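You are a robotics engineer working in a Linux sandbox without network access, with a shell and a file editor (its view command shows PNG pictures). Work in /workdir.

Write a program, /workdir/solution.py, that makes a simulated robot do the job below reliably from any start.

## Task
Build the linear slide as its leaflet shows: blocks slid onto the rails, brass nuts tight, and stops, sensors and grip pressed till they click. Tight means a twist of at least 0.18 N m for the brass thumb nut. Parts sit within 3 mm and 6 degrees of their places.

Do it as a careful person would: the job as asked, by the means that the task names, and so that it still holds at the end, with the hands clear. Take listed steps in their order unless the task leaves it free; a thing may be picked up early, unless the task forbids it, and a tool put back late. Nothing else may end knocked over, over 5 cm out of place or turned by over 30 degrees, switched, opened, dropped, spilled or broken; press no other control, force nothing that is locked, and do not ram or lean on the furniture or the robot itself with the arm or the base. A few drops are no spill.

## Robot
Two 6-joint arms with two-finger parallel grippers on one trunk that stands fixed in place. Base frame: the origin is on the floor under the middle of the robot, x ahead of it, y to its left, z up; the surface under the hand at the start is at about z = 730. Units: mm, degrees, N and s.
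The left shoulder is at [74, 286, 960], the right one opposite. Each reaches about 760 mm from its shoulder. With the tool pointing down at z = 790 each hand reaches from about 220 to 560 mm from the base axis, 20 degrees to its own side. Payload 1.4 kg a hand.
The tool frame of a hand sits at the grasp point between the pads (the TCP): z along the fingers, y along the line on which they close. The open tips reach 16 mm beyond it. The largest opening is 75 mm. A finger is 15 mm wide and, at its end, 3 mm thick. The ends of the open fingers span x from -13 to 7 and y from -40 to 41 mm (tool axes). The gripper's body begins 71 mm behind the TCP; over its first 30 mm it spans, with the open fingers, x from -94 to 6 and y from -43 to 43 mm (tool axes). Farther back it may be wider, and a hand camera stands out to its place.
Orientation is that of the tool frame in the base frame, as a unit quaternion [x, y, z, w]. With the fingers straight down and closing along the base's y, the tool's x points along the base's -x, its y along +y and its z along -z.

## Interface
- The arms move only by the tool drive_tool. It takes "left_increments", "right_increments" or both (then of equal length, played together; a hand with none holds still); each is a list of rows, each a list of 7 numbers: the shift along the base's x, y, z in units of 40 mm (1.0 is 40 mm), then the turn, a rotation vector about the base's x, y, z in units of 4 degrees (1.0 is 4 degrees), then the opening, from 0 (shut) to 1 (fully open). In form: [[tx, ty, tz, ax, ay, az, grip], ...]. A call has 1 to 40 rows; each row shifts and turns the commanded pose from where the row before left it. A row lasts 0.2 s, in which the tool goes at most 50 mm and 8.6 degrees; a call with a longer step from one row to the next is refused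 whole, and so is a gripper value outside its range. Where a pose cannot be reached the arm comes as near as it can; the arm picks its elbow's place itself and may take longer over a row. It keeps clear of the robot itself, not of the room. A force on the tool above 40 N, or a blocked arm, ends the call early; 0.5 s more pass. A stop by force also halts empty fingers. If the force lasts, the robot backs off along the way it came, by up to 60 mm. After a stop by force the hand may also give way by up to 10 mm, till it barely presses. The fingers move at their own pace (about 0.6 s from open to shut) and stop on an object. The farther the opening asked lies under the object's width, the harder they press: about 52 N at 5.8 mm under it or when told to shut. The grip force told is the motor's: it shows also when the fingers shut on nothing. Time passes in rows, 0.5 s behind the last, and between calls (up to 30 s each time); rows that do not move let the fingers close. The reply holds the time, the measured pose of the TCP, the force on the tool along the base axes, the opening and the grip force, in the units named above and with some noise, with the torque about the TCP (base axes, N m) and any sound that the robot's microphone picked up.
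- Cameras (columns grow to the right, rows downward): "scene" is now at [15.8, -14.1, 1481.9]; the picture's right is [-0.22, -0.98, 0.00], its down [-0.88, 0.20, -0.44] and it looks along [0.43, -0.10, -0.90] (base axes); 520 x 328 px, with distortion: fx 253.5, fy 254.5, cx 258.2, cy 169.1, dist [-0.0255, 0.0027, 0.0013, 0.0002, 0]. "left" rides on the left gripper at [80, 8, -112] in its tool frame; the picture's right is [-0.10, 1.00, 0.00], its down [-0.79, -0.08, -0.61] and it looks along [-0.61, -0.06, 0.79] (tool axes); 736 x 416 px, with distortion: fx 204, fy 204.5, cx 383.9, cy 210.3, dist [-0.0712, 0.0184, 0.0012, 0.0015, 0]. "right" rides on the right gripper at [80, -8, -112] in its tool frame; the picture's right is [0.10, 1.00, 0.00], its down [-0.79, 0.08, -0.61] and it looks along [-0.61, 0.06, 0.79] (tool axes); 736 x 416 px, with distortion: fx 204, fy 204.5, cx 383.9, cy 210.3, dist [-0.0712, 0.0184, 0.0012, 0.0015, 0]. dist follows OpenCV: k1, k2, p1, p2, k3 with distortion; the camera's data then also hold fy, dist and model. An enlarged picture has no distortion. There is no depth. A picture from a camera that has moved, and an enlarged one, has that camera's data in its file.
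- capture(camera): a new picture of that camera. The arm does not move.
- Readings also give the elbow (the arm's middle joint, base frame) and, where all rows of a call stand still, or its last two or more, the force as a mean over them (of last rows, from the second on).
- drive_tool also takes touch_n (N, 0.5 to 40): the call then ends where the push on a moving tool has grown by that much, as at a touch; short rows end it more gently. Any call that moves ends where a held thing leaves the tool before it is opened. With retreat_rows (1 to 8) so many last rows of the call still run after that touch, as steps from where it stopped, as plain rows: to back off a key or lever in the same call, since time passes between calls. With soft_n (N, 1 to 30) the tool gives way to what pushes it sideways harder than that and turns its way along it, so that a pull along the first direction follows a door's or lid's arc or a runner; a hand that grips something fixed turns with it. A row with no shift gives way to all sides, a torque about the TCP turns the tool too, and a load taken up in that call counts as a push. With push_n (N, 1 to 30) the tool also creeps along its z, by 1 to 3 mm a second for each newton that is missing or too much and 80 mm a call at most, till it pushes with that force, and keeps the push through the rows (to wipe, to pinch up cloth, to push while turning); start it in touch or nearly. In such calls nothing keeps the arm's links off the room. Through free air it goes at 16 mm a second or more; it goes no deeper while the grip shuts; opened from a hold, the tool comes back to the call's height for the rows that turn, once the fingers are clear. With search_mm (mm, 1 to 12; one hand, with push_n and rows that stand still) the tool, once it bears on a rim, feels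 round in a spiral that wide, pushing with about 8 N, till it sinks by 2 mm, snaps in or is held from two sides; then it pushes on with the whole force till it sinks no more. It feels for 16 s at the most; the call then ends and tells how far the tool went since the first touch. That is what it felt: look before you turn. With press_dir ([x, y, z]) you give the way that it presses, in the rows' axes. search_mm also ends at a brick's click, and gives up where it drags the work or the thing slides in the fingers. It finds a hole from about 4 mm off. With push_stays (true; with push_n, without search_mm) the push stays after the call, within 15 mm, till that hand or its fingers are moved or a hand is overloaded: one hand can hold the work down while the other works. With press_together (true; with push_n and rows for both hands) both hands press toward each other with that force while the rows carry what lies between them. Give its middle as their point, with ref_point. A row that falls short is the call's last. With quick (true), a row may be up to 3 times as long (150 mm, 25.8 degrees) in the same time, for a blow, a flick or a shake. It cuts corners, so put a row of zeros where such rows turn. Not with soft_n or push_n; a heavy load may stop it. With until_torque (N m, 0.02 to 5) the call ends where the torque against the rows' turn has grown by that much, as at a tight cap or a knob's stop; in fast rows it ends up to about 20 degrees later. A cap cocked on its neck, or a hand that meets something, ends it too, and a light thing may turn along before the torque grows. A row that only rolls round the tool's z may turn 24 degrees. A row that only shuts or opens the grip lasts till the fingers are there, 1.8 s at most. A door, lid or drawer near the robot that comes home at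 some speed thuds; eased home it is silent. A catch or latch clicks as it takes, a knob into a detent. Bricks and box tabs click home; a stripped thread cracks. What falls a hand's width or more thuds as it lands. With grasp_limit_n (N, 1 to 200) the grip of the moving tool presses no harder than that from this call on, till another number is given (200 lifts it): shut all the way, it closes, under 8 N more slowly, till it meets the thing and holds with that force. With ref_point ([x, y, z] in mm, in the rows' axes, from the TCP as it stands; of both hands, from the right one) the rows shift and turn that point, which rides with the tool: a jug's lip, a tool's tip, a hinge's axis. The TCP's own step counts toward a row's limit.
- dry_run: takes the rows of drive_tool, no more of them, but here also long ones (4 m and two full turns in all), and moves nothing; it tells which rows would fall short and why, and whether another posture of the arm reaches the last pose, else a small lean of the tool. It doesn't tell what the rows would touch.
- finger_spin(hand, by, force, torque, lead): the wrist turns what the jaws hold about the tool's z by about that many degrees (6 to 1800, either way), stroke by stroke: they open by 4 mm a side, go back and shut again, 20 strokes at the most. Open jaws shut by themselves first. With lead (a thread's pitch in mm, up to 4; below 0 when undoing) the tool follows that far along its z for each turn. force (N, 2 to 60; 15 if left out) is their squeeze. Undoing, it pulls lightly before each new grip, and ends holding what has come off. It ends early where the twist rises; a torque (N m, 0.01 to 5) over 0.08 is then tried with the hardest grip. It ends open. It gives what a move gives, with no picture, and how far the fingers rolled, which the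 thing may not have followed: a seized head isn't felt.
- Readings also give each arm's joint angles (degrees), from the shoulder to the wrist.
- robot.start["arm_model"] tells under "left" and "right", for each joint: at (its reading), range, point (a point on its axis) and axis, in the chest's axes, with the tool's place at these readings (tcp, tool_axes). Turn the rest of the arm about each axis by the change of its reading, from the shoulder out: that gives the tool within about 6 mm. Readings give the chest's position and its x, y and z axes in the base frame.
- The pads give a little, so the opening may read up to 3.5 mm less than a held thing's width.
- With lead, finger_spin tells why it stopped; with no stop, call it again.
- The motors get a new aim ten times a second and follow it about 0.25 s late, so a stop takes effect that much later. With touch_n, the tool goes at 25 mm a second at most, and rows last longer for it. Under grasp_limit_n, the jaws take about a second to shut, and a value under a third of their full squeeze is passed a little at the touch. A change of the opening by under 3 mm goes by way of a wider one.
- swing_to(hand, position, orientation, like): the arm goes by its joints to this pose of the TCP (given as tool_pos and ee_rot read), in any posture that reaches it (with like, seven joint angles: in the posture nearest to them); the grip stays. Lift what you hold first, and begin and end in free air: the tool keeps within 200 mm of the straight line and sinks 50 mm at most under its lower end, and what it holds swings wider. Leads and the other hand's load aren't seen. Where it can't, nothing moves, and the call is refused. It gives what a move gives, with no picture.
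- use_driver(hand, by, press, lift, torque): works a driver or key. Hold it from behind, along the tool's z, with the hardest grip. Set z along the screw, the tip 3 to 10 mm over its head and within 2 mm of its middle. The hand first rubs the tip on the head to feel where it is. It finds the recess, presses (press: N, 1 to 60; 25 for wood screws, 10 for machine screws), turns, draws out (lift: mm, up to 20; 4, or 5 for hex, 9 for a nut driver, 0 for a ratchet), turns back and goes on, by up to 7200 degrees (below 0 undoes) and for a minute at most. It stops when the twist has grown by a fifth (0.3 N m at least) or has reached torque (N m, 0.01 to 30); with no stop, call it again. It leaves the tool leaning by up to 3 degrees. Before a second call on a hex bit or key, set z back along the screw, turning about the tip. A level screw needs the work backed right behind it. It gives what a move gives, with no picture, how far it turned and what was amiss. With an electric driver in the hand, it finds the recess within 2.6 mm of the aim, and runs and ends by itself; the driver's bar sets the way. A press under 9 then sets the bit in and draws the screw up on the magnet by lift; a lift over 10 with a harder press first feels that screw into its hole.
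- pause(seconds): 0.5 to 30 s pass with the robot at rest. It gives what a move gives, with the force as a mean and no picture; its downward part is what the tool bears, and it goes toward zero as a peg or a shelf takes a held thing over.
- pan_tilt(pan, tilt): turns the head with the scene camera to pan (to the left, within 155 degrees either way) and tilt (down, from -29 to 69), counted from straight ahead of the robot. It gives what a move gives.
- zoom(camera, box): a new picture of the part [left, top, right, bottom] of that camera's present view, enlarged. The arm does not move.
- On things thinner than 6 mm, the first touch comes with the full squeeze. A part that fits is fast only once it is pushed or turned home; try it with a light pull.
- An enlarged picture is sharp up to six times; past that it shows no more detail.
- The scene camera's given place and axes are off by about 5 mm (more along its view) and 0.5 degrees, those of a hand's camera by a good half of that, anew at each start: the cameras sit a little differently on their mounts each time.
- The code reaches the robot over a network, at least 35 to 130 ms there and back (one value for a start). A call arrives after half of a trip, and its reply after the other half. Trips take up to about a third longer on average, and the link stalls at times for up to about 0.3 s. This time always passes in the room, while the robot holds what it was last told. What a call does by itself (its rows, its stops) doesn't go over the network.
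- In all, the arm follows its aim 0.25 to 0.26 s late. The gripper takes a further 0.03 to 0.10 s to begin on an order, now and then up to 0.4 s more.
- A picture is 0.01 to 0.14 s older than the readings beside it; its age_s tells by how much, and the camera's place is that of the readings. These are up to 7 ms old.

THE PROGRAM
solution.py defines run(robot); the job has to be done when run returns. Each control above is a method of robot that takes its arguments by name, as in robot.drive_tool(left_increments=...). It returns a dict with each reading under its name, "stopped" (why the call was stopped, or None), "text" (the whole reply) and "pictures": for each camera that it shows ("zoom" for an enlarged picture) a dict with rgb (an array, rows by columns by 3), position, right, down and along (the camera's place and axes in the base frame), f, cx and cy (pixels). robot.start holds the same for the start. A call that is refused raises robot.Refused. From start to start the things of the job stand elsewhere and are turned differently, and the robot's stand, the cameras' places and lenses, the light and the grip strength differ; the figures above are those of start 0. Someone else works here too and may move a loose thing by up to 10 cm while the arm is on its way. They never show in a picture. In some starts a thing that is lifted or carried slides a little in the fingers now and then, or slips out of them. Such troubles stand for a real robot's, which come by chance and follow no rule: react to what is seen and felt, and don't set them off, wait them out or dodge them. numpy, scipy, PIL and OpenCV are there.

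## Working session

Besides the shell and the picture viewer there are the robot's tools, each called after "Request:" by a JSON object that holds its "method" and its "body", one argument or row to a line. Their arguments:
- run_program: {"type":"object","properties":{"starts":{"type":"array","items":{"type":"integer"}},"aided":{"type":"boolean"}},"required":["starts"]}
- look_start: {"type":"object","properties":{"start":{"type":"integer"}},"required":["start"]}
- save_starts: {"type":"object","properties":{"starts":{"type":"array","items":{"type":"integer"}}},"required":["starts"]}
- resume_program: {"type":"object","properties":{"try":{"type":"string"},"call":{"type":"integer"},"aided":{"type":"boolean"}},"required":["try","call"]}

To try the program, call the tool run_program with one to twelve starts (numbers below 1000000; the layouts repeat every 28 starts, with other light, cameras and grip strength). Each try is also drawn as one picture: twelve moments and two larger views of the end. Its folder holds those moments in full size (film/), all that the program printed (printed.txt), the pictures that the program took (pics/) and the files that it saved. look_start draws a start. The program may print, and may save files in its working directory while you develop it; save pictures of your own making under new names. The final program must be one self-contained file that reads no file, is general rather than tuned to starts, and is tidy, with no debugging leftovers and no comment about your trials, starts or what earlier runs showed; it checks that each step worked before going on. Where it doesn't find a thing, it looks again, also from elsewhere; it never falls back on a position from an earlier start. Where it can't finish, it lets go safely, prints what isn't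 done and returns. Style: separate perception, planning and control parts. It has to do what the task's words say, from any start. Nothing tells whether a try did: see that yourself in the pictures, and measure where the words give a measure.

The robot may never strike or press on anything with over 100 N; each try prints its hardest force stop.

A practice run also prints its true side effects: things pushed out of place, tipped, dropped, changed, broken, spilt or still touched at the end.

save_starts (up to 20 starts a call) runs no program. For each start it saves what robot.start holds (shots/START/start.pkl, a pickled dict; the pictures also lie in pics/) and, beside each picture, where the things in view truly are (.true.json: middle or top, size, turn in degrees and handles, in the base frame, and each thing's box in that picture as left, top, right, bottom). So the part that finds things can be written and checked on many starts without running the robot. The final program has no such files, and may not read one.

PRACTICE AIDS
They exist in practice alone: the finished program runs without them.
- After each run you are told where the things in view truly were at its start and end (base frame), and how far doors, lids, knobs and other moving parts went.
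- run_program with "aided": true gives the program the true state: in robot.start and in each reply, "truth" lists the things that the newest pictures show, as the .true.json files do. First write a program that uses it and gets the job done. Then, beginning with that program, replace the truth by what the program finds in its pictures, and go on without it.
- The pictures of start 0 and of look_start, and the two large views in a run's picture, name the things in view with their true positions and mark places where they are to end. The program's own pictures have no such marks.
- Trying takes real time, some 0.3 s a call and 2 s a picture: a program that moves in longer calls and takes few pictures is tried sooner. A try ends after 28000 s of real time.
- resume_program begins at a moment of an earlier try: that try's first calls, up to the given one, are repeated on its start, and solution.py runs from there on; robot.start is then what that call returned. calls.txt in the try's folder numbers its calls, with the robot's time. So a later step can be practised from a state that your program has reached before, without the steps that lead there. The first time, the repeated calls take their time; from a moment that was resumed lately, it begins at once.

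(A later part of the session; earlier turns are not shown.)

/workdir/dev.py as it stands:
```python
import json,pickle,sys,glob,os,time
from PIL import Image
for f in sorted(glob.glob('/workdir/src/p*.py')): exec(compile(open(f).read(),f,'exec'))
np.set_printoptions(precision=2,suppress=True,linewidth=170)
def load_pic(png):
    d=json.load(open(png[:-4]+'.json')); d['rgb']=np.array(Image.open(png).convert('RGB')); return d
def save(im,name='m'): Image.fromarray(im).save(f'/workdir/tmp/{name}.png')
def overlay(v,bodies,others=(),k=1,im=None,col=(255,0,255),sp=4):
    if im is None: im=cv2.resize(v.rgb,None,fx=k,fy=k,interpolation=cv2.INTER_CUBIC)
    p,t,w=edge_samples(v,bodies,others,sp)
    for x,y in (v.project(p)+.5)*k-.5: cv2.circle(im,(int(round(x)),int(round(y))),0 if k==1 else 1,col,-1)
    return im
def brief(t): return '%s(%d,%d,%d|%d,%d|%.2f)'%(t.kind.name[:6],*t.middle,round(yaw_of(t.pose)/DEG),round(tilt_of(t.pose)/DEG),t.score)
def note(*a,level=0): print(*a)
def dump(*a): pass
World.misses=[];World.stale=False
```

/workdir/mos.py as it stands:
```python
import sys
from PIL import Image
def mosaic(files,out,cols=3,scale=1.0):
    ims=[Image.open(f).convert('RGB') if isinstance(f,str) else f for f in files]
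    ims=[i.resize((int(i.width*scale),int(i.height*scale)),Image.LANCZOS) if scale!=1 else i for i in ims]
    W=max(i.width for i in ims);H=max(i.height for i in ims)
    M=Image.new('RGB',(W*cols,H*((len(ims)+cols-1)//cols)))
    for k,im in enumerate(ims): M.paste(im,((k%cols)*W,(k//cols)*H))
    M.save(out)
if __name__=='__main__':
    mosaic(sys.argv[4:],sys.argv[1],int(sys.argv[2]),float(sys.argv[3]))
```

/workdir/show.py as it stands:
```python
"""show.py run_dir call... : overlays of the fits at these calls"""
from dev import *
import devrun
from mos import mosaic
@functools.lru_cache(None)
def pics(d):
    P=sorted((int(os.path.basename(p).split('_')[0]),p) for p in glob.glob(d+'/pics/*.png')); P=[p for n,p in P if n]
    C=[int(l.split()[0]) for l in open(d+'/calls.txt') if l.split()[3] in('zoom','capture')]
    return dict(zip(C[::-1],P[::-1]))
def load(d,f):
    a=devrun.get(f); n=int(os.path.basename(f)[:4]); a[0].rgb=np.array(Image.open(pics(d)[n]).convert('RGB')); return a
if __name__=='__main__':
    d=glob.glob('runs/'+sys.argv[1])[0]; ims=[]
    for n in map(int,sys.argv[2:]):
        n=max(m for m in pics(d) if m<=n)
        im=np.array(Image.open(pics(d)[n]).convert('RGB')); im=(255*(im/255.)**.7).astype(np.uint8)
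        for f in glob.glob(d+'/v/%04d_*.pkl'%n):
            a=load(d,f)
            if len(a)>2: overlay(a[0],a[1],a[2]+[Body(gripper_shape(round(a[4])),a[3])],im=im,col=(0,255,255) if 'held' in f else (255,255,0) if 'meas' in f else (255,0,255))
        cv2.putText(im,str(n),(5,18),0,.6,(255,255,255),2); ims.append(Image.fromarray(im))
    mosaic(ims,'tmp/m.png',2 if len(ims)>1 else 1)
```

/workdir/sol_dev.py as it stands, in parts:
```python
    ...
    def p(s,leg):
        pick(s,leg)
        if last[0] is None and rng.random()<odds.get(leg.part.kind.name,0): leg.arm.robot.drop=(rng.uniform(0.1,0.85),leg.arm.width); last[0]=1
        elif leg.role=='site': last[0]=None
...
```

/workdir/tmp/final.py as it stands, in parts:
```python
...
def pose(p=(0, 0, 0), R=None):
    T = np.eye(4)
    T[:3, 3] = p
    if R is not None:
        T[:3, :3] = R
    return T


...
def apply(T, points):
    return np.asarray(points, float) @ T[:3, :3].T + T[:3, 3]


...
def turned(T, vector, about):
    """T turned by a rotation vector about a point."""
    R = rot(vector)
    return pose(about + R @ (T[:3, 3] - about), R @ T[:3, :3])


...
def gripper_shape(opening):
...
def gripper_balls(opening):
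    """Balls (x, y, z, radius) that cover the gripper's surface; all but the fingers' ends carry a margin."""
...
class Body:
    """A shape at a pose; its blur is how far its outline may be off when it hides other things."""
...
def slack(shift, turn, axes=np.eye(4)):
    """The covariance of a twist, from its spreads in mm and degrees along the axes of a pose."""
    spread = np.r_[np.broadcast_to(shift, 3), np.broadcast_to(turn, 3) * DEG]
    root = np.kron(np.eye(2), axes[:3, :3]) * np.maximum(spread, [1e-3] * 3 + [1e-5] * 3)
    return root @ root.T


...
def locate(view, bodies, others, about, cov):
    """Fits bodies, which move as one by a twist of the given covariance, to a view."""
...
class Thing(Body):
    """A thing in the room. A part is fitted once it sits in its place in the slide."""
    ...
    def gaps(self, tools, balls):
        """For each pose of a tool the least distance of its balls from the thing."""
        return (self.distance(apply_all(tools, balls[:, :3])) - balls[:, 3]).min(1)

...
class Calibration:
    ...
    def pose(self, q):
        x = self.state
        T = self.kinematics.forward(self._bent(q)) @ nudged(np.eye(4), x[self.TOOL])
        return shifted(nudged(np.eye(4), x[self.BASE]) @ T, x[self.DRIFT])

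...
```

View /workdir/tmp/m.png

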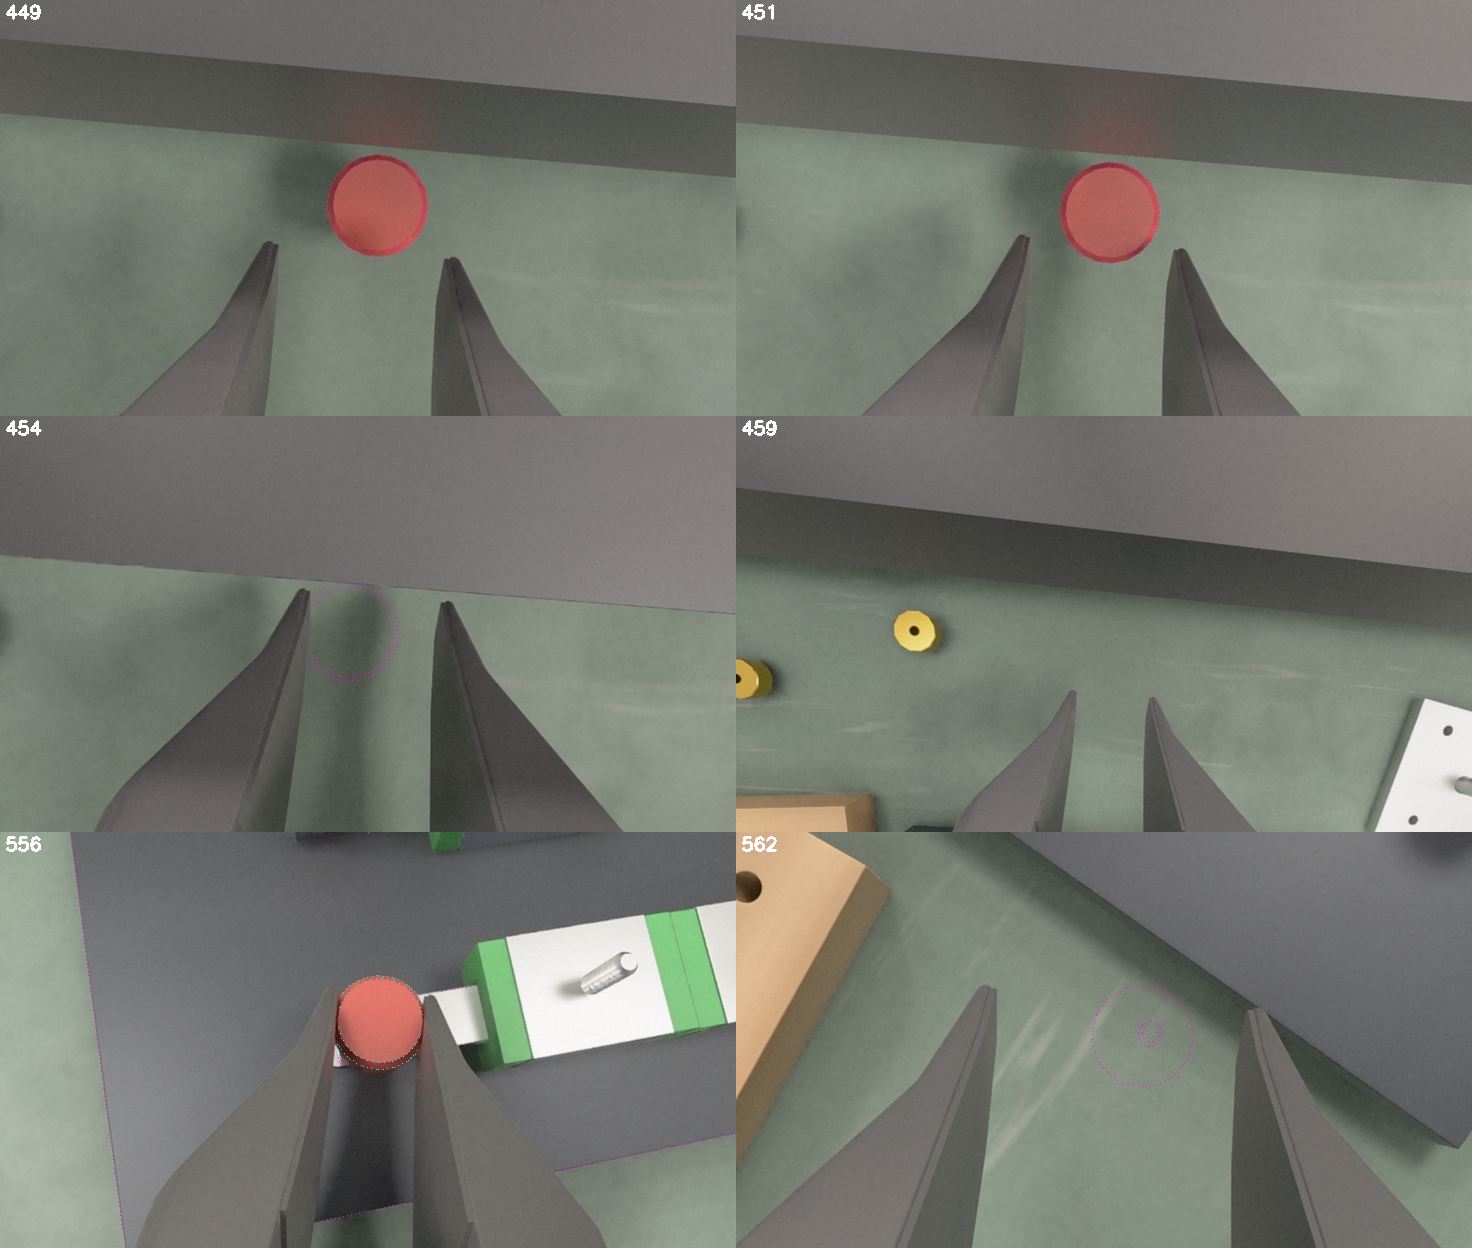

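```bash
cd /workdir && ./T 044_start61 445 456 '.' | cut -c1-220; cat src/p5_arm.py
```

```text
445 573 see bed 4 0.97 382 [-0.35 0 0.28] [0 0 0.11] chi 1
445 573 measure stop 0.91 86 [-0.27 0 0.65] [0 0.22 0]
445 573 seated stop [-0.36 0.15 0.65] 0.23
445 573 SITE stop [-86. -36. 6.]
445 573 LEG stop(178,-14,759|0,0|0.94) right site cost 9.8 hold [0 0 32.5] y head 0 165 lean -30 -30 [373.65 107.43 736.]
446 576 route 2.0 z 829
447 579 follow r run [16.24 1.94 20.53 -2.16 22.7 -42.14] miss [0 -0.2 0 -0.27 0.38 0]
448 580 RESYNC True [0 0 0 0 0 0]
449 580 see stop 1 0.99 128 [-1.71 1.02 1.52] [0 0.11 0] chi 2
450 582 follow r run [0.71 2.92 0.64 -3.9 0.59 -0.56] miss [0 0 -0.28 0 0.19 0.15]
450 582 settle [0 1.42 0.19] 1
451 582 see stop 1 1.00 131 [-0.36 0.11 0.67] [0 0 0] chi 1
452 584 follow r run [1.79 0.47 3.33 -4.55 0.81 -1.55] miss [0 0 -0.3 0 0.21 0.13]
453 585 HEARD thud
453 585 trim r [0 0 0 -0.64 0.13 0] [0 0 0 0 -0.27 0] [0 0 0 0 0.16 0]
453 585 settle [0.26 -0.68 0.87] 2
454 585 see stop 1 0.27 95 [0.3 -9.11 0] [-0.13 0 0] chi 8
454 585 see stop 1 0.23 100 [1.15 -5.3 -0.14] [0.34 0.1 0] chi 3
455 587 closed 0 24


# ---------------------------------------------------------------------------------------------------
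# Control: one soft arm
# ---------------------------------------------------------------------------------------------------

class Trouble(Exception):
    """A step did not go as planned."""


class Stopped(Trouble):
    """The robot has ended a move by itself."""


class Lost(Trouble):
    """A part is not where it should be."""

    def __init__(self, part, how):
        super().__init__(f"the {part.kind.name} {how}")
        self.part = part


def required(result, task):
    if not result:
        raise Trouble(f"could not {task}")
    return result


class Calibration:
    """A Kalman filter that learns from pictures where the tool truly is for given joint readings."""

    OFFSET, BACKLASH, SAG, TOOL, BASE = np.s_[0:6], np.s_[6:12], np.s_[12:15], np.s_[15:21], np.s_[21:27]
    PLAY, DRIFT, PASSING = np.s_[27:33], np.s_[33:36], np.s_[27:36]
    SPREAD = np.r_[np.r_[1.2, 1.6, 2, 3, 2.5, 3, [0.07] * 6, 0.6, 0.6, 0.8] * DEG, [0.8] * 3, [0.4 * DEG] * 3,
                   6, 6, 1.5, np.r_[0.15, 0.15, 0.6, 0.12, 0.05, 0.05, 0.15, 0.15, 0.15] * DEG, [0.6] * 3]

    def __init__(self, kinematics):
        self.kinematics = kinematics
        self.state, self.cov = np.zeros(36), np.diag(self.SPREAD ** 2)
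        self.state[self.BACKLASH] = -np.array([0.18, 0.06, 0.02, 0.08, 0.05, 0.06]) * DEG
        self.side = np.zeros(6)

    def _loads(self, q):
        T, points, axes = self.kinematics.chain(q)
        return np.cross(axes[1:4], apply(T, (-44, 0, -100)) - points[1:4])[:, 2] / (-450, -280, -140)

    def _bent(self, q):
        x = self.state
        bent = q + x[self.OFFSET] + x[self.BACKLASH] * self.side + x[self.PLAY]
        bent[1:4] += x[self.SAG] * self._loads(q)
        return bent

    def pose(self, q):
        x = self.state
        T = self.kinematics.forward(self._bent(q)) @ nudged(np.eye(4), x[self.TOOL])
        return shifted(nudged(np.eye(4), x[self.BASE]) @ T, x[self.DRIFT])

    def jacobian(self, q, at=(0, 0, 0)):
        return self.kinematics.jacobian(self._bent(q), at)

    def unplaced(self, T):
        """Poses as the bare kinematics have them, without the errors at their two ends."""
        x = self.state
        return inv(nudged(np.eye(4), x[self.BASE])) @ shifted(T, -x[self.DRIFT]) @ inv(nudged(np.eye(4), x[self.TOOL]))

    def rough_joints(self, T):
        q = self.kinematics.inverse(self.unplaced(T))[0] - self.state[self.OFFSET]
        q[..., 1:4] -= self.state[self.SAG] * self._loads(q.reshape(-1, 6).mean(0))
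        return q

    def joints(self, T):
        """The readings at which the tool truly has a pose."""
        q = self.rough_joints(T)
        return q + self.kinematics.inverse(self.unplaced(T))[0] - self._bent(q)

    def moved(self, by):
        self.side = np.clip(self.side + by / (0.2 * DEG), -1, 1)
        kept = np.ones(36)
        kept[self.PASSING] = 0.98 * math.exp(-norm(by) / (20 * DEG))
        self.state = self.state * kept
        self.cov = self.cov * np.outer(kept, kept) + np.diag((1 - kept ** 2) * self.SPREAD ** 2)

    def rates(self, q, point):
        """The twist about a point that each state gives to the tool."""
        T = self.pose(q)
        J = self.jacobian(q, apply(inv(T), point))

        def lever(origin):
            return np.block([[np.eye(3), np.cross(np.eye(3), point - origin).T], [np.zeros((3, 3)), np.eye(3)]])

        return np.hstack([J, J * self.side, J[:, 1:4] * self._loads(q), lever(T[:3, 3]) @ np.kron(np.eye(2), T[:3, :3]),
                          lever(np.zeros(3)), J, np.eye(6)[:, :3]])

    def learn(self, rates, expected, twist, left):
        """Takes in a measured twist whose covariance has shrunk from expected to left."""
        gain = self.cov @ rates.T @ np.linalg.inv(expected)
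        self.state = self.state + gain @ twist
        self.cov = self.cov - gain @ (expected - left) @ gain.T
        self.cov = (self.cov + self.cov.T) / 2


class Arm:
    """Moves an arm joint by joint. A joint stays put until its aim leads it by enough to overcome its friction."""

    STIFFNESS = np.array([80, 80, 80, 10, 10, 10]) * 1000.0
    LEAST_STEP = np.array([0.1, 0.12, 0.15, 0.03, 0.04, 0.1]) * DEG
    LEADS = np.array([[-0.45, -1.9, -1.05, -0.95, -0.75, -0.85], [0.45, 1.35, 1.05, 0.95, 0.75, 0.85]]) * DEG

    def __init__(self, robot, hand, ears):
        self.robot, self.hand, self.ears, self.side = robot, hand, ears, 1 if hand == "left" else -1
        self.kinematics = Kinematics(hand)
        self.calibration = Calibration(self.kinematics)
        self.leads = self.LEADS.copy()
        self.opening = self.width = robot.start[hand + "_gripper_width"]
        self.q = self._joints_in(robot.start)
        self.command = self.kinematics.forward(self.q)
        self.lens = View(robot.start["pictures"][hand])
        self.mount = inv(self.command) @ self.lens.told
        self.held = self.in_hand = self.taken_from = None
        self.aim, self.readings = self.q, robot.start[hand + "_joint angles"]
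        self.astray = False

    @property
    def pose(self):
        return self.calibration.pose(self.q)

    def _joints_in(self, reply):
        """The joint readings, made finer by the reading of the tool's pose."""
        q = self.kinematics.from_readings(reply[self.hand + "_joint angles"])
        read = pose(reply[self.hand + "_tool_pos"], quat_matrix(reply[self.hand + "_ee_rot"]))
        weights = 1 / np.r_[[0.1] * 3, [0.05 * DEG] * 3, [0.03 * DEG] * 6]
        rates = np.vstack([self.kinematics.jacobian(q), np.eye(6)]) * weights[:, None]
        misses = np.r_[twist_between(self.kinematics.forward(q), read), np.zeros(6)] * weights
        return q + np.linalg.lstsq(rates, misses, rcond=None)[0]

    def arrive(self, q):
        self.calibration.moved(q - self.q)
        self.q = q
        self.carry_along()

    def carry_along(self):
        if self.held is not None:
            self.held.pose = self.pose @ self.in_hand

    def bracing(self, q, force=(0, 0, 0)):
        """How far the aims must lead for the pinch to give a force and to bear its load."""
        torques = self.kinematics.jacobian(q, PINCH)[:3].T @ force
        if self.held is not None:
            middle = apply(self.in_hand, self.held.kind.middle)
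            torques = torques + self.kinematics.jacobian(q, middle)[2] * self.held.kind.weight
        return torques / self.STIFFNESS

    def lead(self, ways):
        """The lead for joints that go up (1), go down (-1) or rest (0)."""
        return self.leads.mean(0) + np.asarray(ways) * (self.leads[1] - self.leads[0]) / 2

    def resting_aim(self):
        return self.q + self.lead(0) + self.bracing(self.q)

    def _take_in(self, reply):
        self.arrive(self._joints_in(reply))
        self.width, self.readings = reply[self.hand + "_gripper_width"], reply[self.hand + "_joint angles"]
        self.ears.listen(reply)
        self.astray = bool(reply["stopped"]) or any(cue in reply["text"] for cue in ("out of reach", "the measured"))

    def aim_anew(self):
        """Sets the robot's aim afresh to where the arm rests; any stop or shortfall leaves that aim unknown."""
        aim = self.resting_aim()
        command = self.kinematics.forward(aim)
        try:
            self._take_in(self.robot.swing_to(hand=self.hand, position=command[:3, 3].tolist(),
                                              orientation=quaternion(command).tolist(), like=list(self.readings)))
        except self.robot.Refused:
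            note("RESYNC refused", self.astray)  # dev
            if not self.astray:
                return
            aim, command = self.q, self.kinematics.forward(self.q)
        note("RESYNC", not self.astray, (self.resting_aim() - aim) / DEG, level=int(not self.astray and norm(self.resting_aim() - aim) < 0.3 * DEG))  # dev
        self.aim, self.command = aim, command

    def play(self, aims, openings=None, **options):
        """Sends joint aims, one to a row, as rows of tool increments."""
        rows = []
        for aim, self.opening in zip(aims, np.broadcast_to(self.opening if openings is None else openings, len(aims))):
            goal = self.kinematics.forward(aim)
            step = twist_between(self.command, goal)
            count = math.ceil(max(norm(step[:3]) / 49, norm(step[3:]) / (8.5 * DEG), 1))
            row = np.r_[step[:3] / 40 / count, step[3:] / (4 * DEG) / count, min(self.opening / FULL_OPENING, 1)]
            rows += [row.tolist()] * count
            self.aim, self.command = aim, goal
        for first in range(0, len(rows), 40):
            was_astray, was_wide, lost = self.astray, self.width, None
            try:
                reply = self.robot.drive_tool(**{self.hand + "_increments": rows[first:first + 40]}, **options)
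            except self.robot.Refused as refusal:
                self.astray = True
                self.aim_anew()
                raise Stopped(str(refusal)) from refusal
            self._take_in(reply)
            stop = reply["stopped"] or (self.astray and f"the {self.hand} arm fell short")
            if self.held is not None and (self.width < 1.5 or "left the tool" in (stop or "")):
                lost, self.held = self.held, None
            elif self.held is not None and self.width < was_wide - 4:
                self.in_hand = inv(self.pose) @ raised(self.held.pose, -20 * (self.width < 8))
                stop = f"the {self.held.kind.name} has slid in the fingers"
            self.astray |= was_astray
            if self.astray:
                self.aim_anew()
            if lost is not None:
                raise Lost(lost, "slipped out of the fingers")
            if stop:
                raise Stopped(stop)

    def timed(self, path, pace):
        """Points of a joint path, at most pace mm apart and closer near its ends."""
        poses = [self.kinematics.forward(q) for q in path]
        steps = np.array([twist_between(a, b) for a, b in zip(poses, poses[1:])])
        lengths = np.maximum(np.linalg.norm(steps[:, :3], axis=1) / pace,
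                             np.linalg.norm(steps[:, 3:], axis=1) / (min(pace / 2, 8) * DEG))
        marks = np.r_[0, np.cumsum(lengths + 1e-9)]
        shares = [0.6, 0.2] if marks[-1] < 0.8 else [0.45] + [1.0] * math.ceil(marks[-1] - 1.2) + [0.55, 0.2]
        at = np.cumsum(shares) / sum(shares) * marks[-1]
        return np.column_stack([np.interp(at, marks, column) for column in np.transpose(path)])

    def follow(self, path, pace=12.0, opening=None, free=True, force=(0, 0, 0), tries=3):
        """Goes along a joint path, and in free air learns from where it ends how much lead each joint needs."""
        start = self.q
        path = np.vstack([start, path])
        idle = np.abs(path - start).max(0) < self.LEAST_STEP
        path[:, idle] = start[idle]
        ways, run, aims, last = np.zeros(6), np.zeros(6), [], start
        for q in self.timed(path, pace):
            step, last = q - last, q
            ways = np.where(np.abs(step) > np.where(ways == 0, 0, 0.03 * DEG), np.sign(step), ways)
            run = np.where(run * ways < 0, 0, run) + step
            aims.append(q + self.lead(ways) + self.bracing(q, force))
        self.arrive(last - run)
        try:
            self.play(aims + aims[-1:], opening)
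        except Stopped as stop:
            # At full stretch the lead alone can be taken for a blocked arm.
            note("STOPPED", stop, (last - self.q) / DEG)  # dev
            if "blocked" not in str(stop) or tries == 1:
                raise
            rest = path[np.linalg.norm(path[:-1] - self.q, axis=1).argmin() + 1:]
            if apart(self.kinematics.forward(last), self.kinematics.forward(self.q)) > 6:
                self.follow(rest, pace, opening, False, force, tries - 1)
            return
        note("follow", self.hand[0], "run", run / DEG, "miss", (last - self.q) / DEG, "lead", self.lead(ways) / DEG, "q", self.q / DEG, pace, free, self.held and self.held.kind.name, level=1)  # dev
        if free:
            miss = np.clip(last - self.q, -0.8 * DEG, 0.8 * DEG)
            for row, way in enumerate(SIGNS):
                self.leads[row] += np.where(ways == way, 0.25, 0.08 * np.abs(ways)) * miss * (1 if pace < 20 else 0.5)
            self.leads = np.clip(self.leads, self.LEADS - 0.6 * DEG, self.LEADS + 0.6 * DEG)

    def trim(self, step, loaded=False):
        """A small step of some joints. One that has stuck gets more lead; if loaded, the others keep up their push."""
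        rest = self.aim if loaded else self.resting_aim()
        fresh = self.q + self.lead(np.sign(step)) + self.bracing(self.q)
        kept = np.where(step > 0, np.maximum(fresh, self.aim), np.minimum(fresh, self.aim))
        aim, goal = np.where(np.abs(step) < self.LEAST_STEP, rest, kept + step), self.q + step
        with contextlib.suppress(Stopped):
            self.play([aim - step / 4, aim, aim])
        note("trim", self.hand[0], step / DEG, (goal - self.q) / DEG, (kept - fresh) / DEG, level=1)  # dev

    def trunk_gaps(self, tools, opening):
        """How far poses are from those that the controller refuses as too near the trunk. It goes by its readings."""
        read = np.array([self.kinematics.forward(q) for q in self.calibration.rough_joints(tools)])
        return TRUNK.gaps(read, guard_balls(round(opening)))

    def skirting(self, T):
        """A pose over the mat, moved ahead as far as it takes to pass the trunk."""
        margin = min(0.6 * (apply(T, TIP)[2] - MAT_Z - 12), 18)
        for _ in range(4 if T[0, 3] < 350 else 0):
            T = shifted(T, (max(margin - self.trunk_gaps(T[None], self.width)[0], 0), 0, 0))
        return T

    def line(self, goal, start=None):
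        """The joint path along a straight line."""
        start = self.pose if start is None else start
        count = int(max(apart(start, goal) / 8, norm(twist_between(start, goal)[3:]) / (5 * DEG))) + 1
        return [self.calibration.joints(self.skirting(between(start, goal, (i + 1) / count))) for i in range(count)]

    def glide(self, goal, **manner):
        self.follow(self.line(goal), **manner)

    def shove(self, start, shift):
        """Goes slowly from a pose by a shift, in stages, and gives up when the hand lags as if against a jam."""
        count = math.ceil(norm(shift) / 30)
        for stage in range(count):
            goal = shifted(start, shift * (stage + 1) / count)
            self.follow(self.line(goal), pace=8.0, free=False)
            note(" shove", twist_between(self.pose @ pose(TIP), goal @ pose(TIP))[:3])  # dev
            if apart(self.pose, goal) > 15:
                self.play([self.resting_aim()] * 2)
                break

    def wrist_step(self, miss, at, along, yaw_matters):
        """The wrist's turn that removes a miss of a tool point, as far as it lies across a direction."""
        across = np.eye(3) - np.outer(along, along)
        weights = np.zeros((6, 6))
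        weights[:3, :3] = across / 0.15
        weights[3:, 3:] = np.diag([1 / 1.5, 1 / 1.5, 1 / (0.15 if yaw_matters else 1.0)]) / DEG
        J = self.calibration.jacobian(self.q, at)
        return np.r_[0, 0, 0, np.linalg.lstsq(weights @ J[:, 3:], weights @ miss, rcond=None)[0]]

    def sinking_way(self, at):
        """The direction in which a tool point sinks when only the shoulder turns."""
        return unit(self.calibration.jacobian(self.q, at)[:3, 1])

    def shoulder_step(self, depth):
        """The turn of the shoulder alone that lowers the pinch by a depth."""
        return np.eye(6)[1] * -depth / self.calibration.jacobian(self.q, PINCH)[2, 1]

    def dip(self, depth):
        """Lowers the tool along the sinking way, on which no other joint can jerk it aside."""
        self.follow([self.q + self.shoulder_step(depth)], pace=4.0, free=False)

    def press(self, force, wiggle=0.0):
        """Builds up a downward force, holds it while the wrist may wiggle, and takes it off again."""
        rest = self.resting_aim()
        full = self.q + self.lead((0, 1, 0, 0, 0, 0)) + self.bracing(self.q, -UP * force)
        ramp = [rest + share * (full - rest) for share in np.linspace(0, 1, int(force / 5) + 3)[1:]]
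        angles = np.arange(0, 720 if wiggle else 0, 60) * DEG
        swirl = [full + np.r_[0, 0, 0, math.cos(angle), math.sin(angle), 0] * wiggle for angle in angles]
        with contextlib.suppress(Stopped):
            self.play(ramp + swirl + [full] * 2)
        note("  force", force, self.robot.last[self.hand + "_contact_force"], (full - self.q) / DEG, apply(self.pose, PINCH))  # dev
        self.play([(full + self.resting_aim()) / 2, self.resting_aim()])

    def rock(self, force, turn):
        """Twists what the fingers hold to and fro about the upright while they give a force, and ends at a turn."""
        rest = self.resting_aim() + self.bracing(self.q, force)
        way = self.kinematics.jacobian(self.q)[5] * self.STIFFNESS[5] / self.STIFFNESS * np.sign(turn)
        with contextlib.suppress(Stopped):
            self.play([rest + way * angle * DEG for angle in (-3, -3, 3, 3, min(abs(turn) / DEG, 2))])

    def twist(self):
        """The clockwise twist in N m that the hand gives about the upright, from the lag of its roll less friction."""
        lag = self.q[5] + self.LEADS[0, 5] - self.aim[5]
        return lag * self.STIFFNESS[5] / 1000 * -self.pose[2, 2]

    def set_fingers(self, opening, **options):
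        self.play([self.resting_aim()] * 3, [self.opening, opening, opening], **options)

    def settle(self, goal, across, height, free=True):
        """Brings the pinch to a goal, first with the whole arm and then with the wrist, which moves more finely."""
        goal = self.skirting(goal)
        for _ in range(5):
            miss = twist_between(self.pose @ pose(PINCH), goal @ pose(PINCH))
            if abs(miss[2]) > height or norm(miss[:2]) > 6 or norm(miss[3:]) > 4 * DEG:
                self.glide(goal, free=free)
            elif norm(miss[:2]) > across or abs(miss[5]) > 1.5 * DEG:
                self.trim(self.wrist_step(miss, PINCH, UP, True), loaded=not free)
            else:
                break
        note(" settle", twist_between(self.pose @ pose(PINCH), goal @ pose(PINCH))[:3], _)  # dev
        required(apart(self.pose, goal) < 9, f"bring the {self.hand} hand to its place")
```

```bash
cd /workdir && ./L 044_start65 1140 1320 'LEG|TROUBLE|RAKE|search.*\[.[a-z]|closed|settle|pushed' | cut -c1-170 | head -36; ./L 044_start65 0 1140 'LEG table|search' | cut -c1-170;  python show.py 044_start65 1158 1161 1164 1175 1181 1215
```

```text
1143 2015 LEG blue s(215,387,742|110,0|0.95) left site cost 9.2 hold [0. 0. 16.] y head -70 90 lean -20 -20 [527.14 32.42 744.]
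1151 2032 settle [-0.42 -0.78 0.9] 4
1157 2040 settle [-4.25 -2.31 -6.0] 4
1158 2040 TROUBLE the blue sensor lies otherwise than it seemed
1159 2042 LEG blue s(226,400,744|-80,90|0.95) left site cost 13.4 hold [0. 0. 16.] y head 111 -90 lean -35 55 [527.14 32.42 744.]
1164 2065 settle [-0.9 -1.1 2.77] 1
1170 2073 settle [-5.55 3.79 -9.4] 4
1170 2073 TROUBLE could not bring the left hand to its place
1171 2075 LEG blue s(230,398,745|-178,90|0.95) left ground cost 14.2 hold [0. 0. 16.] y head -65 -90 lean 10 10 [420. 207.3 744.]
1175 2096 TROUBLE the blue sensor is not where it was seen
1177 2099 search left ['blue s(227,389,738|116,90|0.91)']
1177 2099 RAKE blue s(227,389,738|116,90|0.91) [-1.87 -29.94 0.]
1181 2122 TROUBLE the blue sensor lies otherwise than it seemed
1182 2125 RAKE blue s(227,391,738|114,90|0.91) [24.34 -17.54 0.]
1188 2146 settle [1. 0.97 -1.21] 2
1192 2150 settle [0.65 1.18 0.9] 3
1194 2154 pushed [1.53 1.92 -2.0] tip z 8.12
1209 2160 RAKE blue s(243,376,737|114,90|0.91) [-6.01 -54.67 0.]
1214 2186 settle [0. -1.58 -2.53] 1
1215 2186 TROUBLE the blue sensor lies otherwise than it seemed
1216 2189 RAKE blue s(247,376,744|134,90|0.91) [12.85 -53.48 0.]
1220 2208 TROUBLE the blue sensor lies otherwise than it seemed
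1221 2211 RAKE blue s(243,378,740|113,90|0.91) [-3.46 -29.8 0.]
1227 2236 settle [-0.59 0.65 -3.4] 3
1230 2238 settle [0.04 0.07 1.2] 2
1232 2242 pushed [0.84 -4.29 -0.9] tip z 12.77
1235 2244 TROUBLE the blue sensor did not go where it was pushed
1237 2247 search left ['blue s(241,377,744|-66,91|0.72)']
1237 2247 RAKE blue s(241,377,744|-66,91|0.72) [-3.03 -29.85 0.]
1241 2270 TROUBLE the blue sensor lies otherwise than it seemed
1242 2279 RAKE blue s(243,379,740|-67,89|0.72) [-7.04 -54.55 0.]
1245 2302 TROUBLE the blue sensor lies otherwise than it seemed
1246 2305 RAKE blue s(243,379,737|-67,90|0.72) [-3.56 -29.79 0.]
1250 2330 TROUBLE the blue sensor lies otherwise than it seemed
1251 2339 RAKE blue s(245,384,746|114,29|0.72) [-5.95 -54.68 0.]
1254 2357 TROUBLE the blue sensor lies otherwise than it seemed
19 38 search left []
25 46 search right []
218 318 search right []
500 687 LEG table(521,327,734|44,0|0.97) left site cost 0.4 hold [0. 0. 24.] None head -61 -15 lean 15 15 [454.42 -17.36 768.]
```

View /workdir/tmp/m.png

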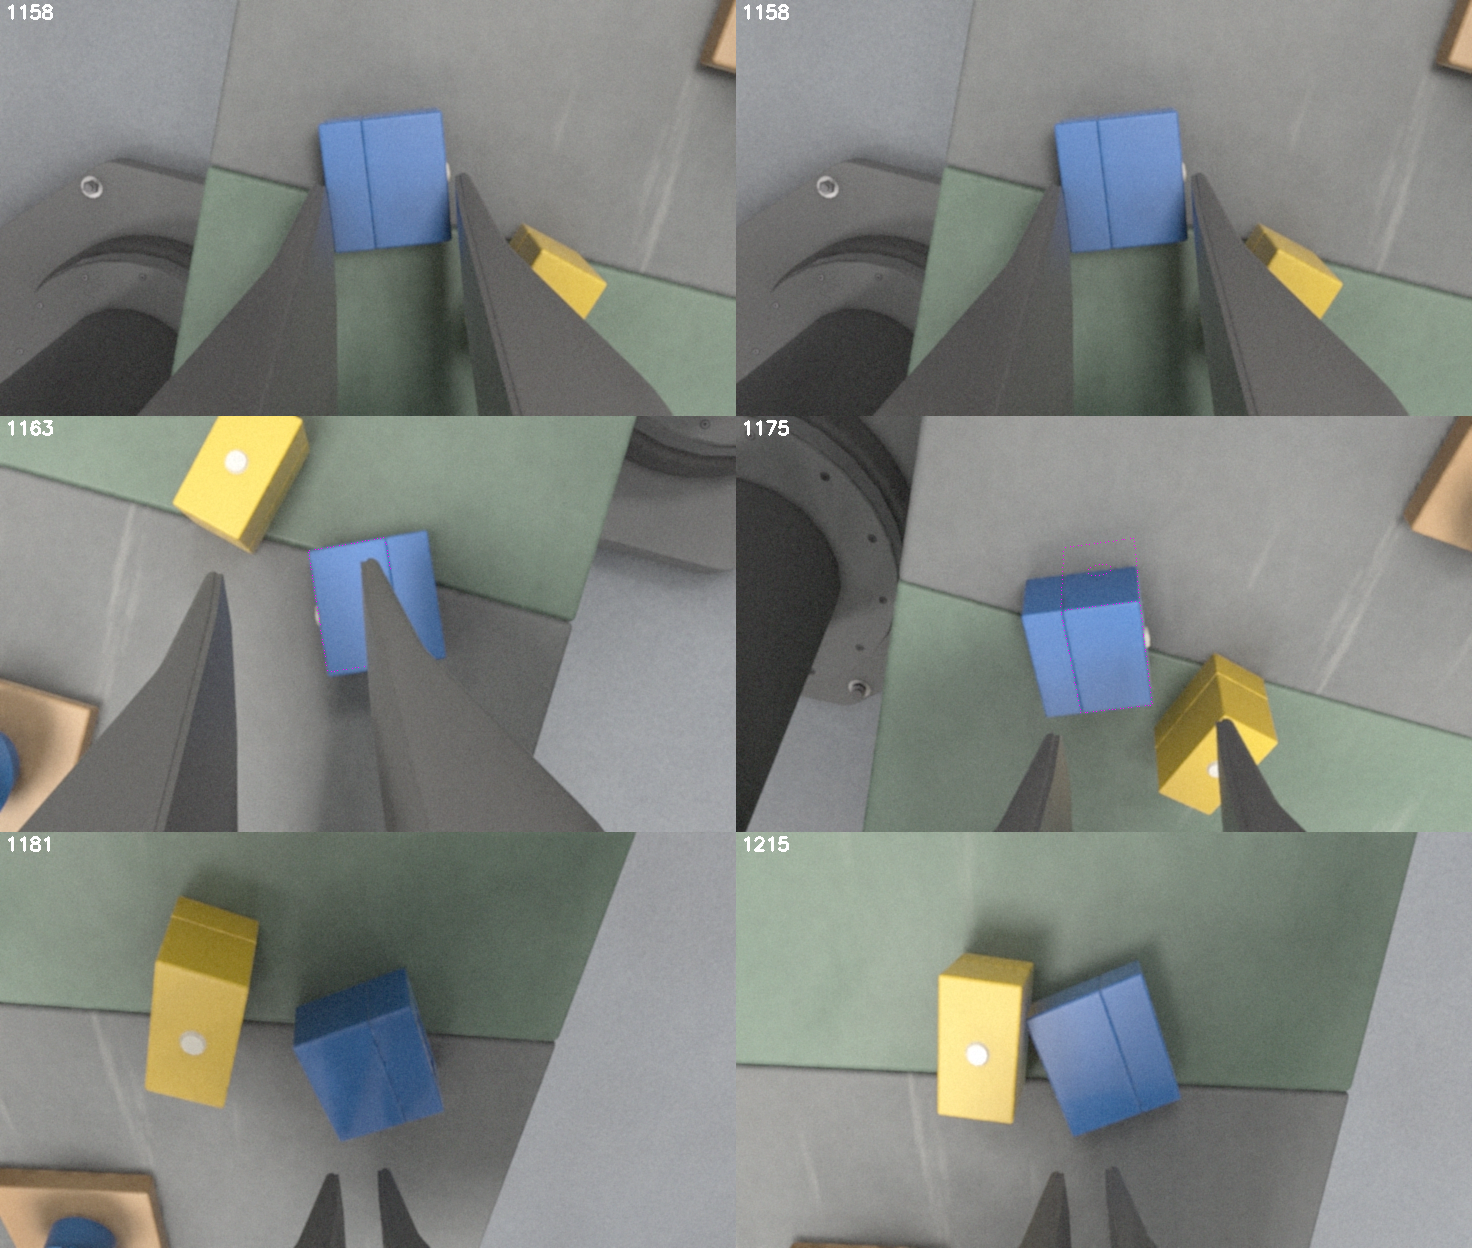

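```bash
cd /workdir && awk -F'[| ]' '$1<3 && $2>=1143 && $2<=1158' runs/044_start65/log.txt | cut -c3-260 | sed -E 's/ +/ /g; s/ lead \[[^]]*\]//' ; python show.py 044_start65 1147 1152; ./L 044_start69 740 1000 'LEG|TROUBLE|RAKE|search.*\[.[a-z]|closed' | cut -c1-170 | head
```

```text
1143 2015 see bed 7 0.94 551 [-0.1 -0.03 -0.11] [0.02 0.05 0.04] chi 2
1143 2015 see table 2 0.94 269 [-0.11 0.1 0.11] [-0.01 0. -0.05] chi 1
1143 2015 measure nut 0.89 85 [-0.13 0.74 -0.06] [0. 0. 0.]
1143 2015 measure nut 0.93 118 [-0.37 0.98 -0.07] [-0. -0. -0.]
1143 2015 measure nut 0.87 87 [-0.56 -0.91 0. ] [-0. -0. 0.]
1143 2015 measure nut 0.65 44 [-0.19 -0.91 0.01] [ 0. -0. 0.]
1143 2015 square [-0.86 1.02 -1.77 -0.13] -0.46 0.92
1143 2015 SITE blue sensor [-50. 73. 14.]
1143 2015 LEG blue s(215,387,742|110,0|0.95) left site cost 9.2 hold [ 0. 0. 16.] y head -70 90 lean -20 -20 [527.14 32.42 744. ]
1144 2021 > left joints allow a turn about the tool's z of: [110.0, -120.0]
1144 2021 route 3.2 z 894
1145 2026 > left joints allow a turn about the tool's z of: [30.0, -180.0]
1145 2026 follow l run [ -0.09 14.73 90.84 -25.32 21.25 0.1 ] miss [ 0.34 -0.43 -0.65 0.45 0.03 -1.05] q [ -5.27 10.2 60.47 -60.83 20.53 -60.72] 42 True None
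1146 2026 RESYNC True [ 0.11 -0.06 -0.04 0.03 -0.02 0.01]
1147 2026 see blue sensor 1 1.00 160 [-0.08 1.21 1.77] [0.07 0.05 0.91] chi 2
1148 2028 > left joints allow a turn about the tool's z of: [30.0, -100.0]
1148 2028 follow l run [ 0.64 6.42 0.42 -7.28 0.24 -0.76] miss [-0.16 -0.45 -0.26 -0. -0.47 0.11] q [ -4.36 17.01 61.11 -68.08 21.23 -61.58] 12.00 True None
1149 2029 > left joints allow a turn about the tool's z of: [40.0, -170.0]
1149 2029 trim l [ 0. 0. 0. -0.86 -0.36 0.16] [ 0.23 0.11 -0.02 -0.55 -0.3 -0.34] [ 0. 0. 0. -0. 0. 0.]
1150 2030 > left joints allow a turn about the tool's z of: [40.0, -170.0]
1150 2030 trim l [ 0. 0. 0. -0.54 -0.32 -0.23] [-0.01 -0.01 0.02 0.46 -0.37 0.19] [ 0. 0. -0.02 -0.55 -0.3 0. ]
1151 2032 > left joints allow a turn about the tool's z of: [30.0, -170.0]
1151 2032 trim l [ 0. 0. 0. 0.47 -0.35 0.1 ] [ 0.11 0.03 0. -0.02 -0.24 0.08] [-0.01 -0.01 0. 0. -0.67 0. ]
1151 2032 settle [-0.42 -0.78 0.91] 4
1152 2032 see blue sensor 1 0.82 122 [ 7.79 1.03 -0.16] [-0.01 -0.22 -0.8 ] chi 5
1153 2034 > left joints allow a turn about the tool's z of: [40.0, -60.0]
1153 2034 follow l run [ 0.37 6.12 -1.03 -5.45 -0.26 -1.15] miss [ 0.09 0.7 0.93 -2.17 -1.16 -0.64] q [ -4.4 22.31 59.15 -72.18 22.01 -62. ] 12.00 True None
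1154 2036 > left joints allow a turn about the tool's z of: [30.0, -70.0]
1154 2036 follow l run [ 0.35 0.76 0.89 -2.23 -1.12 -0.64] miss [ 0.16 -0.5 -0.66 -2.01 -1.51 -0.34] q [ -4.21 23.58 60.71 -72.4 22.4 -62.3 ] 12.00 True None
1155 2037 > left joints allow a turn about the tool's z of: [50.0, -190.0]
1155 2037 follow l run [ 0.2 -0.5 -0.6 -2.01 -1.51 -0.34] miss [-0.11 1.67 0.5 -1.32 -0.51 0.07] q [ -3.9 21.41 59.61 -73.1 21.4 -62.71] 12.00 True None
1156 2038 > left joints allow a turn about the tool's z of: [30.0, -60.0]
1156 2038 follow l run [-0.11 1.49 0.44 -1.32 -0.69 0. ] miss [ 0.41 -0.58 -0.45 -1.75 -1.78 -0.1 ] q [ -4.43 23.48 60.5 -72.67 22.49 -62.61] 12.00 True None
1157 2040 > left joints allow a turn about the tool's z of: [50.0, -70.0]
1157 2040 follow l run [ 0. -0.4 -0.38 -1.7 -1.6 0. ] miss [ 0.03 1.71 0.12 -0.6 -0.84 0.01] q [ -4.46 21.37 60. -73.78 21.73 -62.62] 12.00 True None
1157 2040 settle [-4.25 -2.31 -6.05] 4
1158 2040 TROUBLE the blue sensor lies otherwise than it seemed
750 1270 closed 24.20 25.50
753 1276 TROUBLE the nut slipped out of the fingers
801 1360 LEG nut(182,-288,737|0,0|0.84) right ground cost 14.7 hold [0. 0. 11.5] y head -30 75 lean -25 -20 [260.26 -119.03 730.0]
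811 1375 closed 24.20 25.50
819 1389 LEG nut(261,-115,737|75,0|0.84) left site cost 0.5 hold [0. 0. 11.5] y head -75 45 lean 10 10 [369.25 -39.18 781.6]
833 1412 closed 24.20 25.50
932 1659 search left ['nut(322,-274,737|180,180|0.69)']
932 1659 RAKE nut(322,-274,737|180,180|0.69) None
937 1671 TROUBLE the nut is not where it was seen
950 1690 search left ['nut(322,-274,737|180,180|0.70)']
```

View /workdir/tmp/m.png

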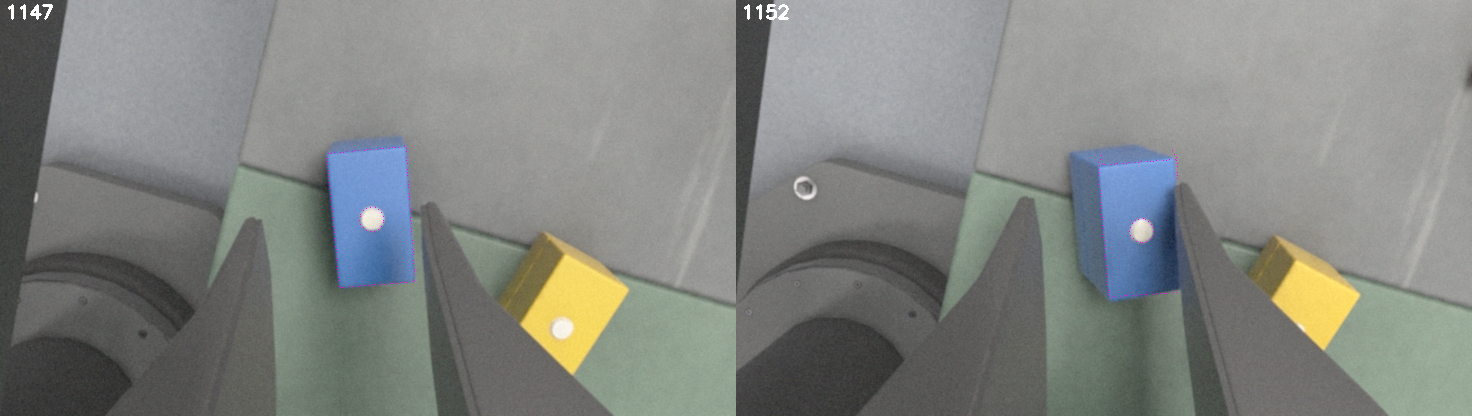

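```bash
cd /workdir && cat > tmp/c.py <<'E'
from show import *
d='runs/044_start65'; ims=[]
for n in (1147,1152):
    v,(p,),o,T,wd=load(d,d+'/v/%04d_see.pkl'%n); g=Body(gripper_shape(round(wd)),T,1.5)
    best=max(((locate(v,[q],[g],q.middle,slack(4,8)),q) for a in (0,10,20,30) for q in [Thing(p.kind,turned(p.pose,-p.pose[:3,0]*a*DEG*s,p.middle)) for s in (1,-1)]),key=lambda r:r[0].support*r[0].count)
    q=Thing(p.kind,best[0].motion@best[1].pose); b=apply(T,gripper_balls(round(wd))[:,:3])
    print(n,wd,best[0].support,brief(q),'low %.1f top %.1f'%(apply(q.pose,q.shape.corners)[:,2].min(),q.top),'tip',apply(T,TIP),'lowest',b[:,2].min(),'gap',q.gaps(T[None],gripper_balls(round(wd))))
    ims.append(overlay(v,[q,g],k=3)[300:1100,600:1500])
save(np.hstack(ims))
E
./P tmp/c.py
```

```text
1147 27.6 0.9888218275698174 blue s(215,387,743|-69,7|1.00) low 728.6 top 757.7 tip [210.83 388.71 784.06] lowest 782.0380988986759 gap [26.49]
1152 27.6 0.9866180048661807 blue s(219,388,745|-70,17|1.00) low 730.5 top 760.5 tip [215.4  391.58 760.53] lowest 758.4324453751467 gap [3.17]
```

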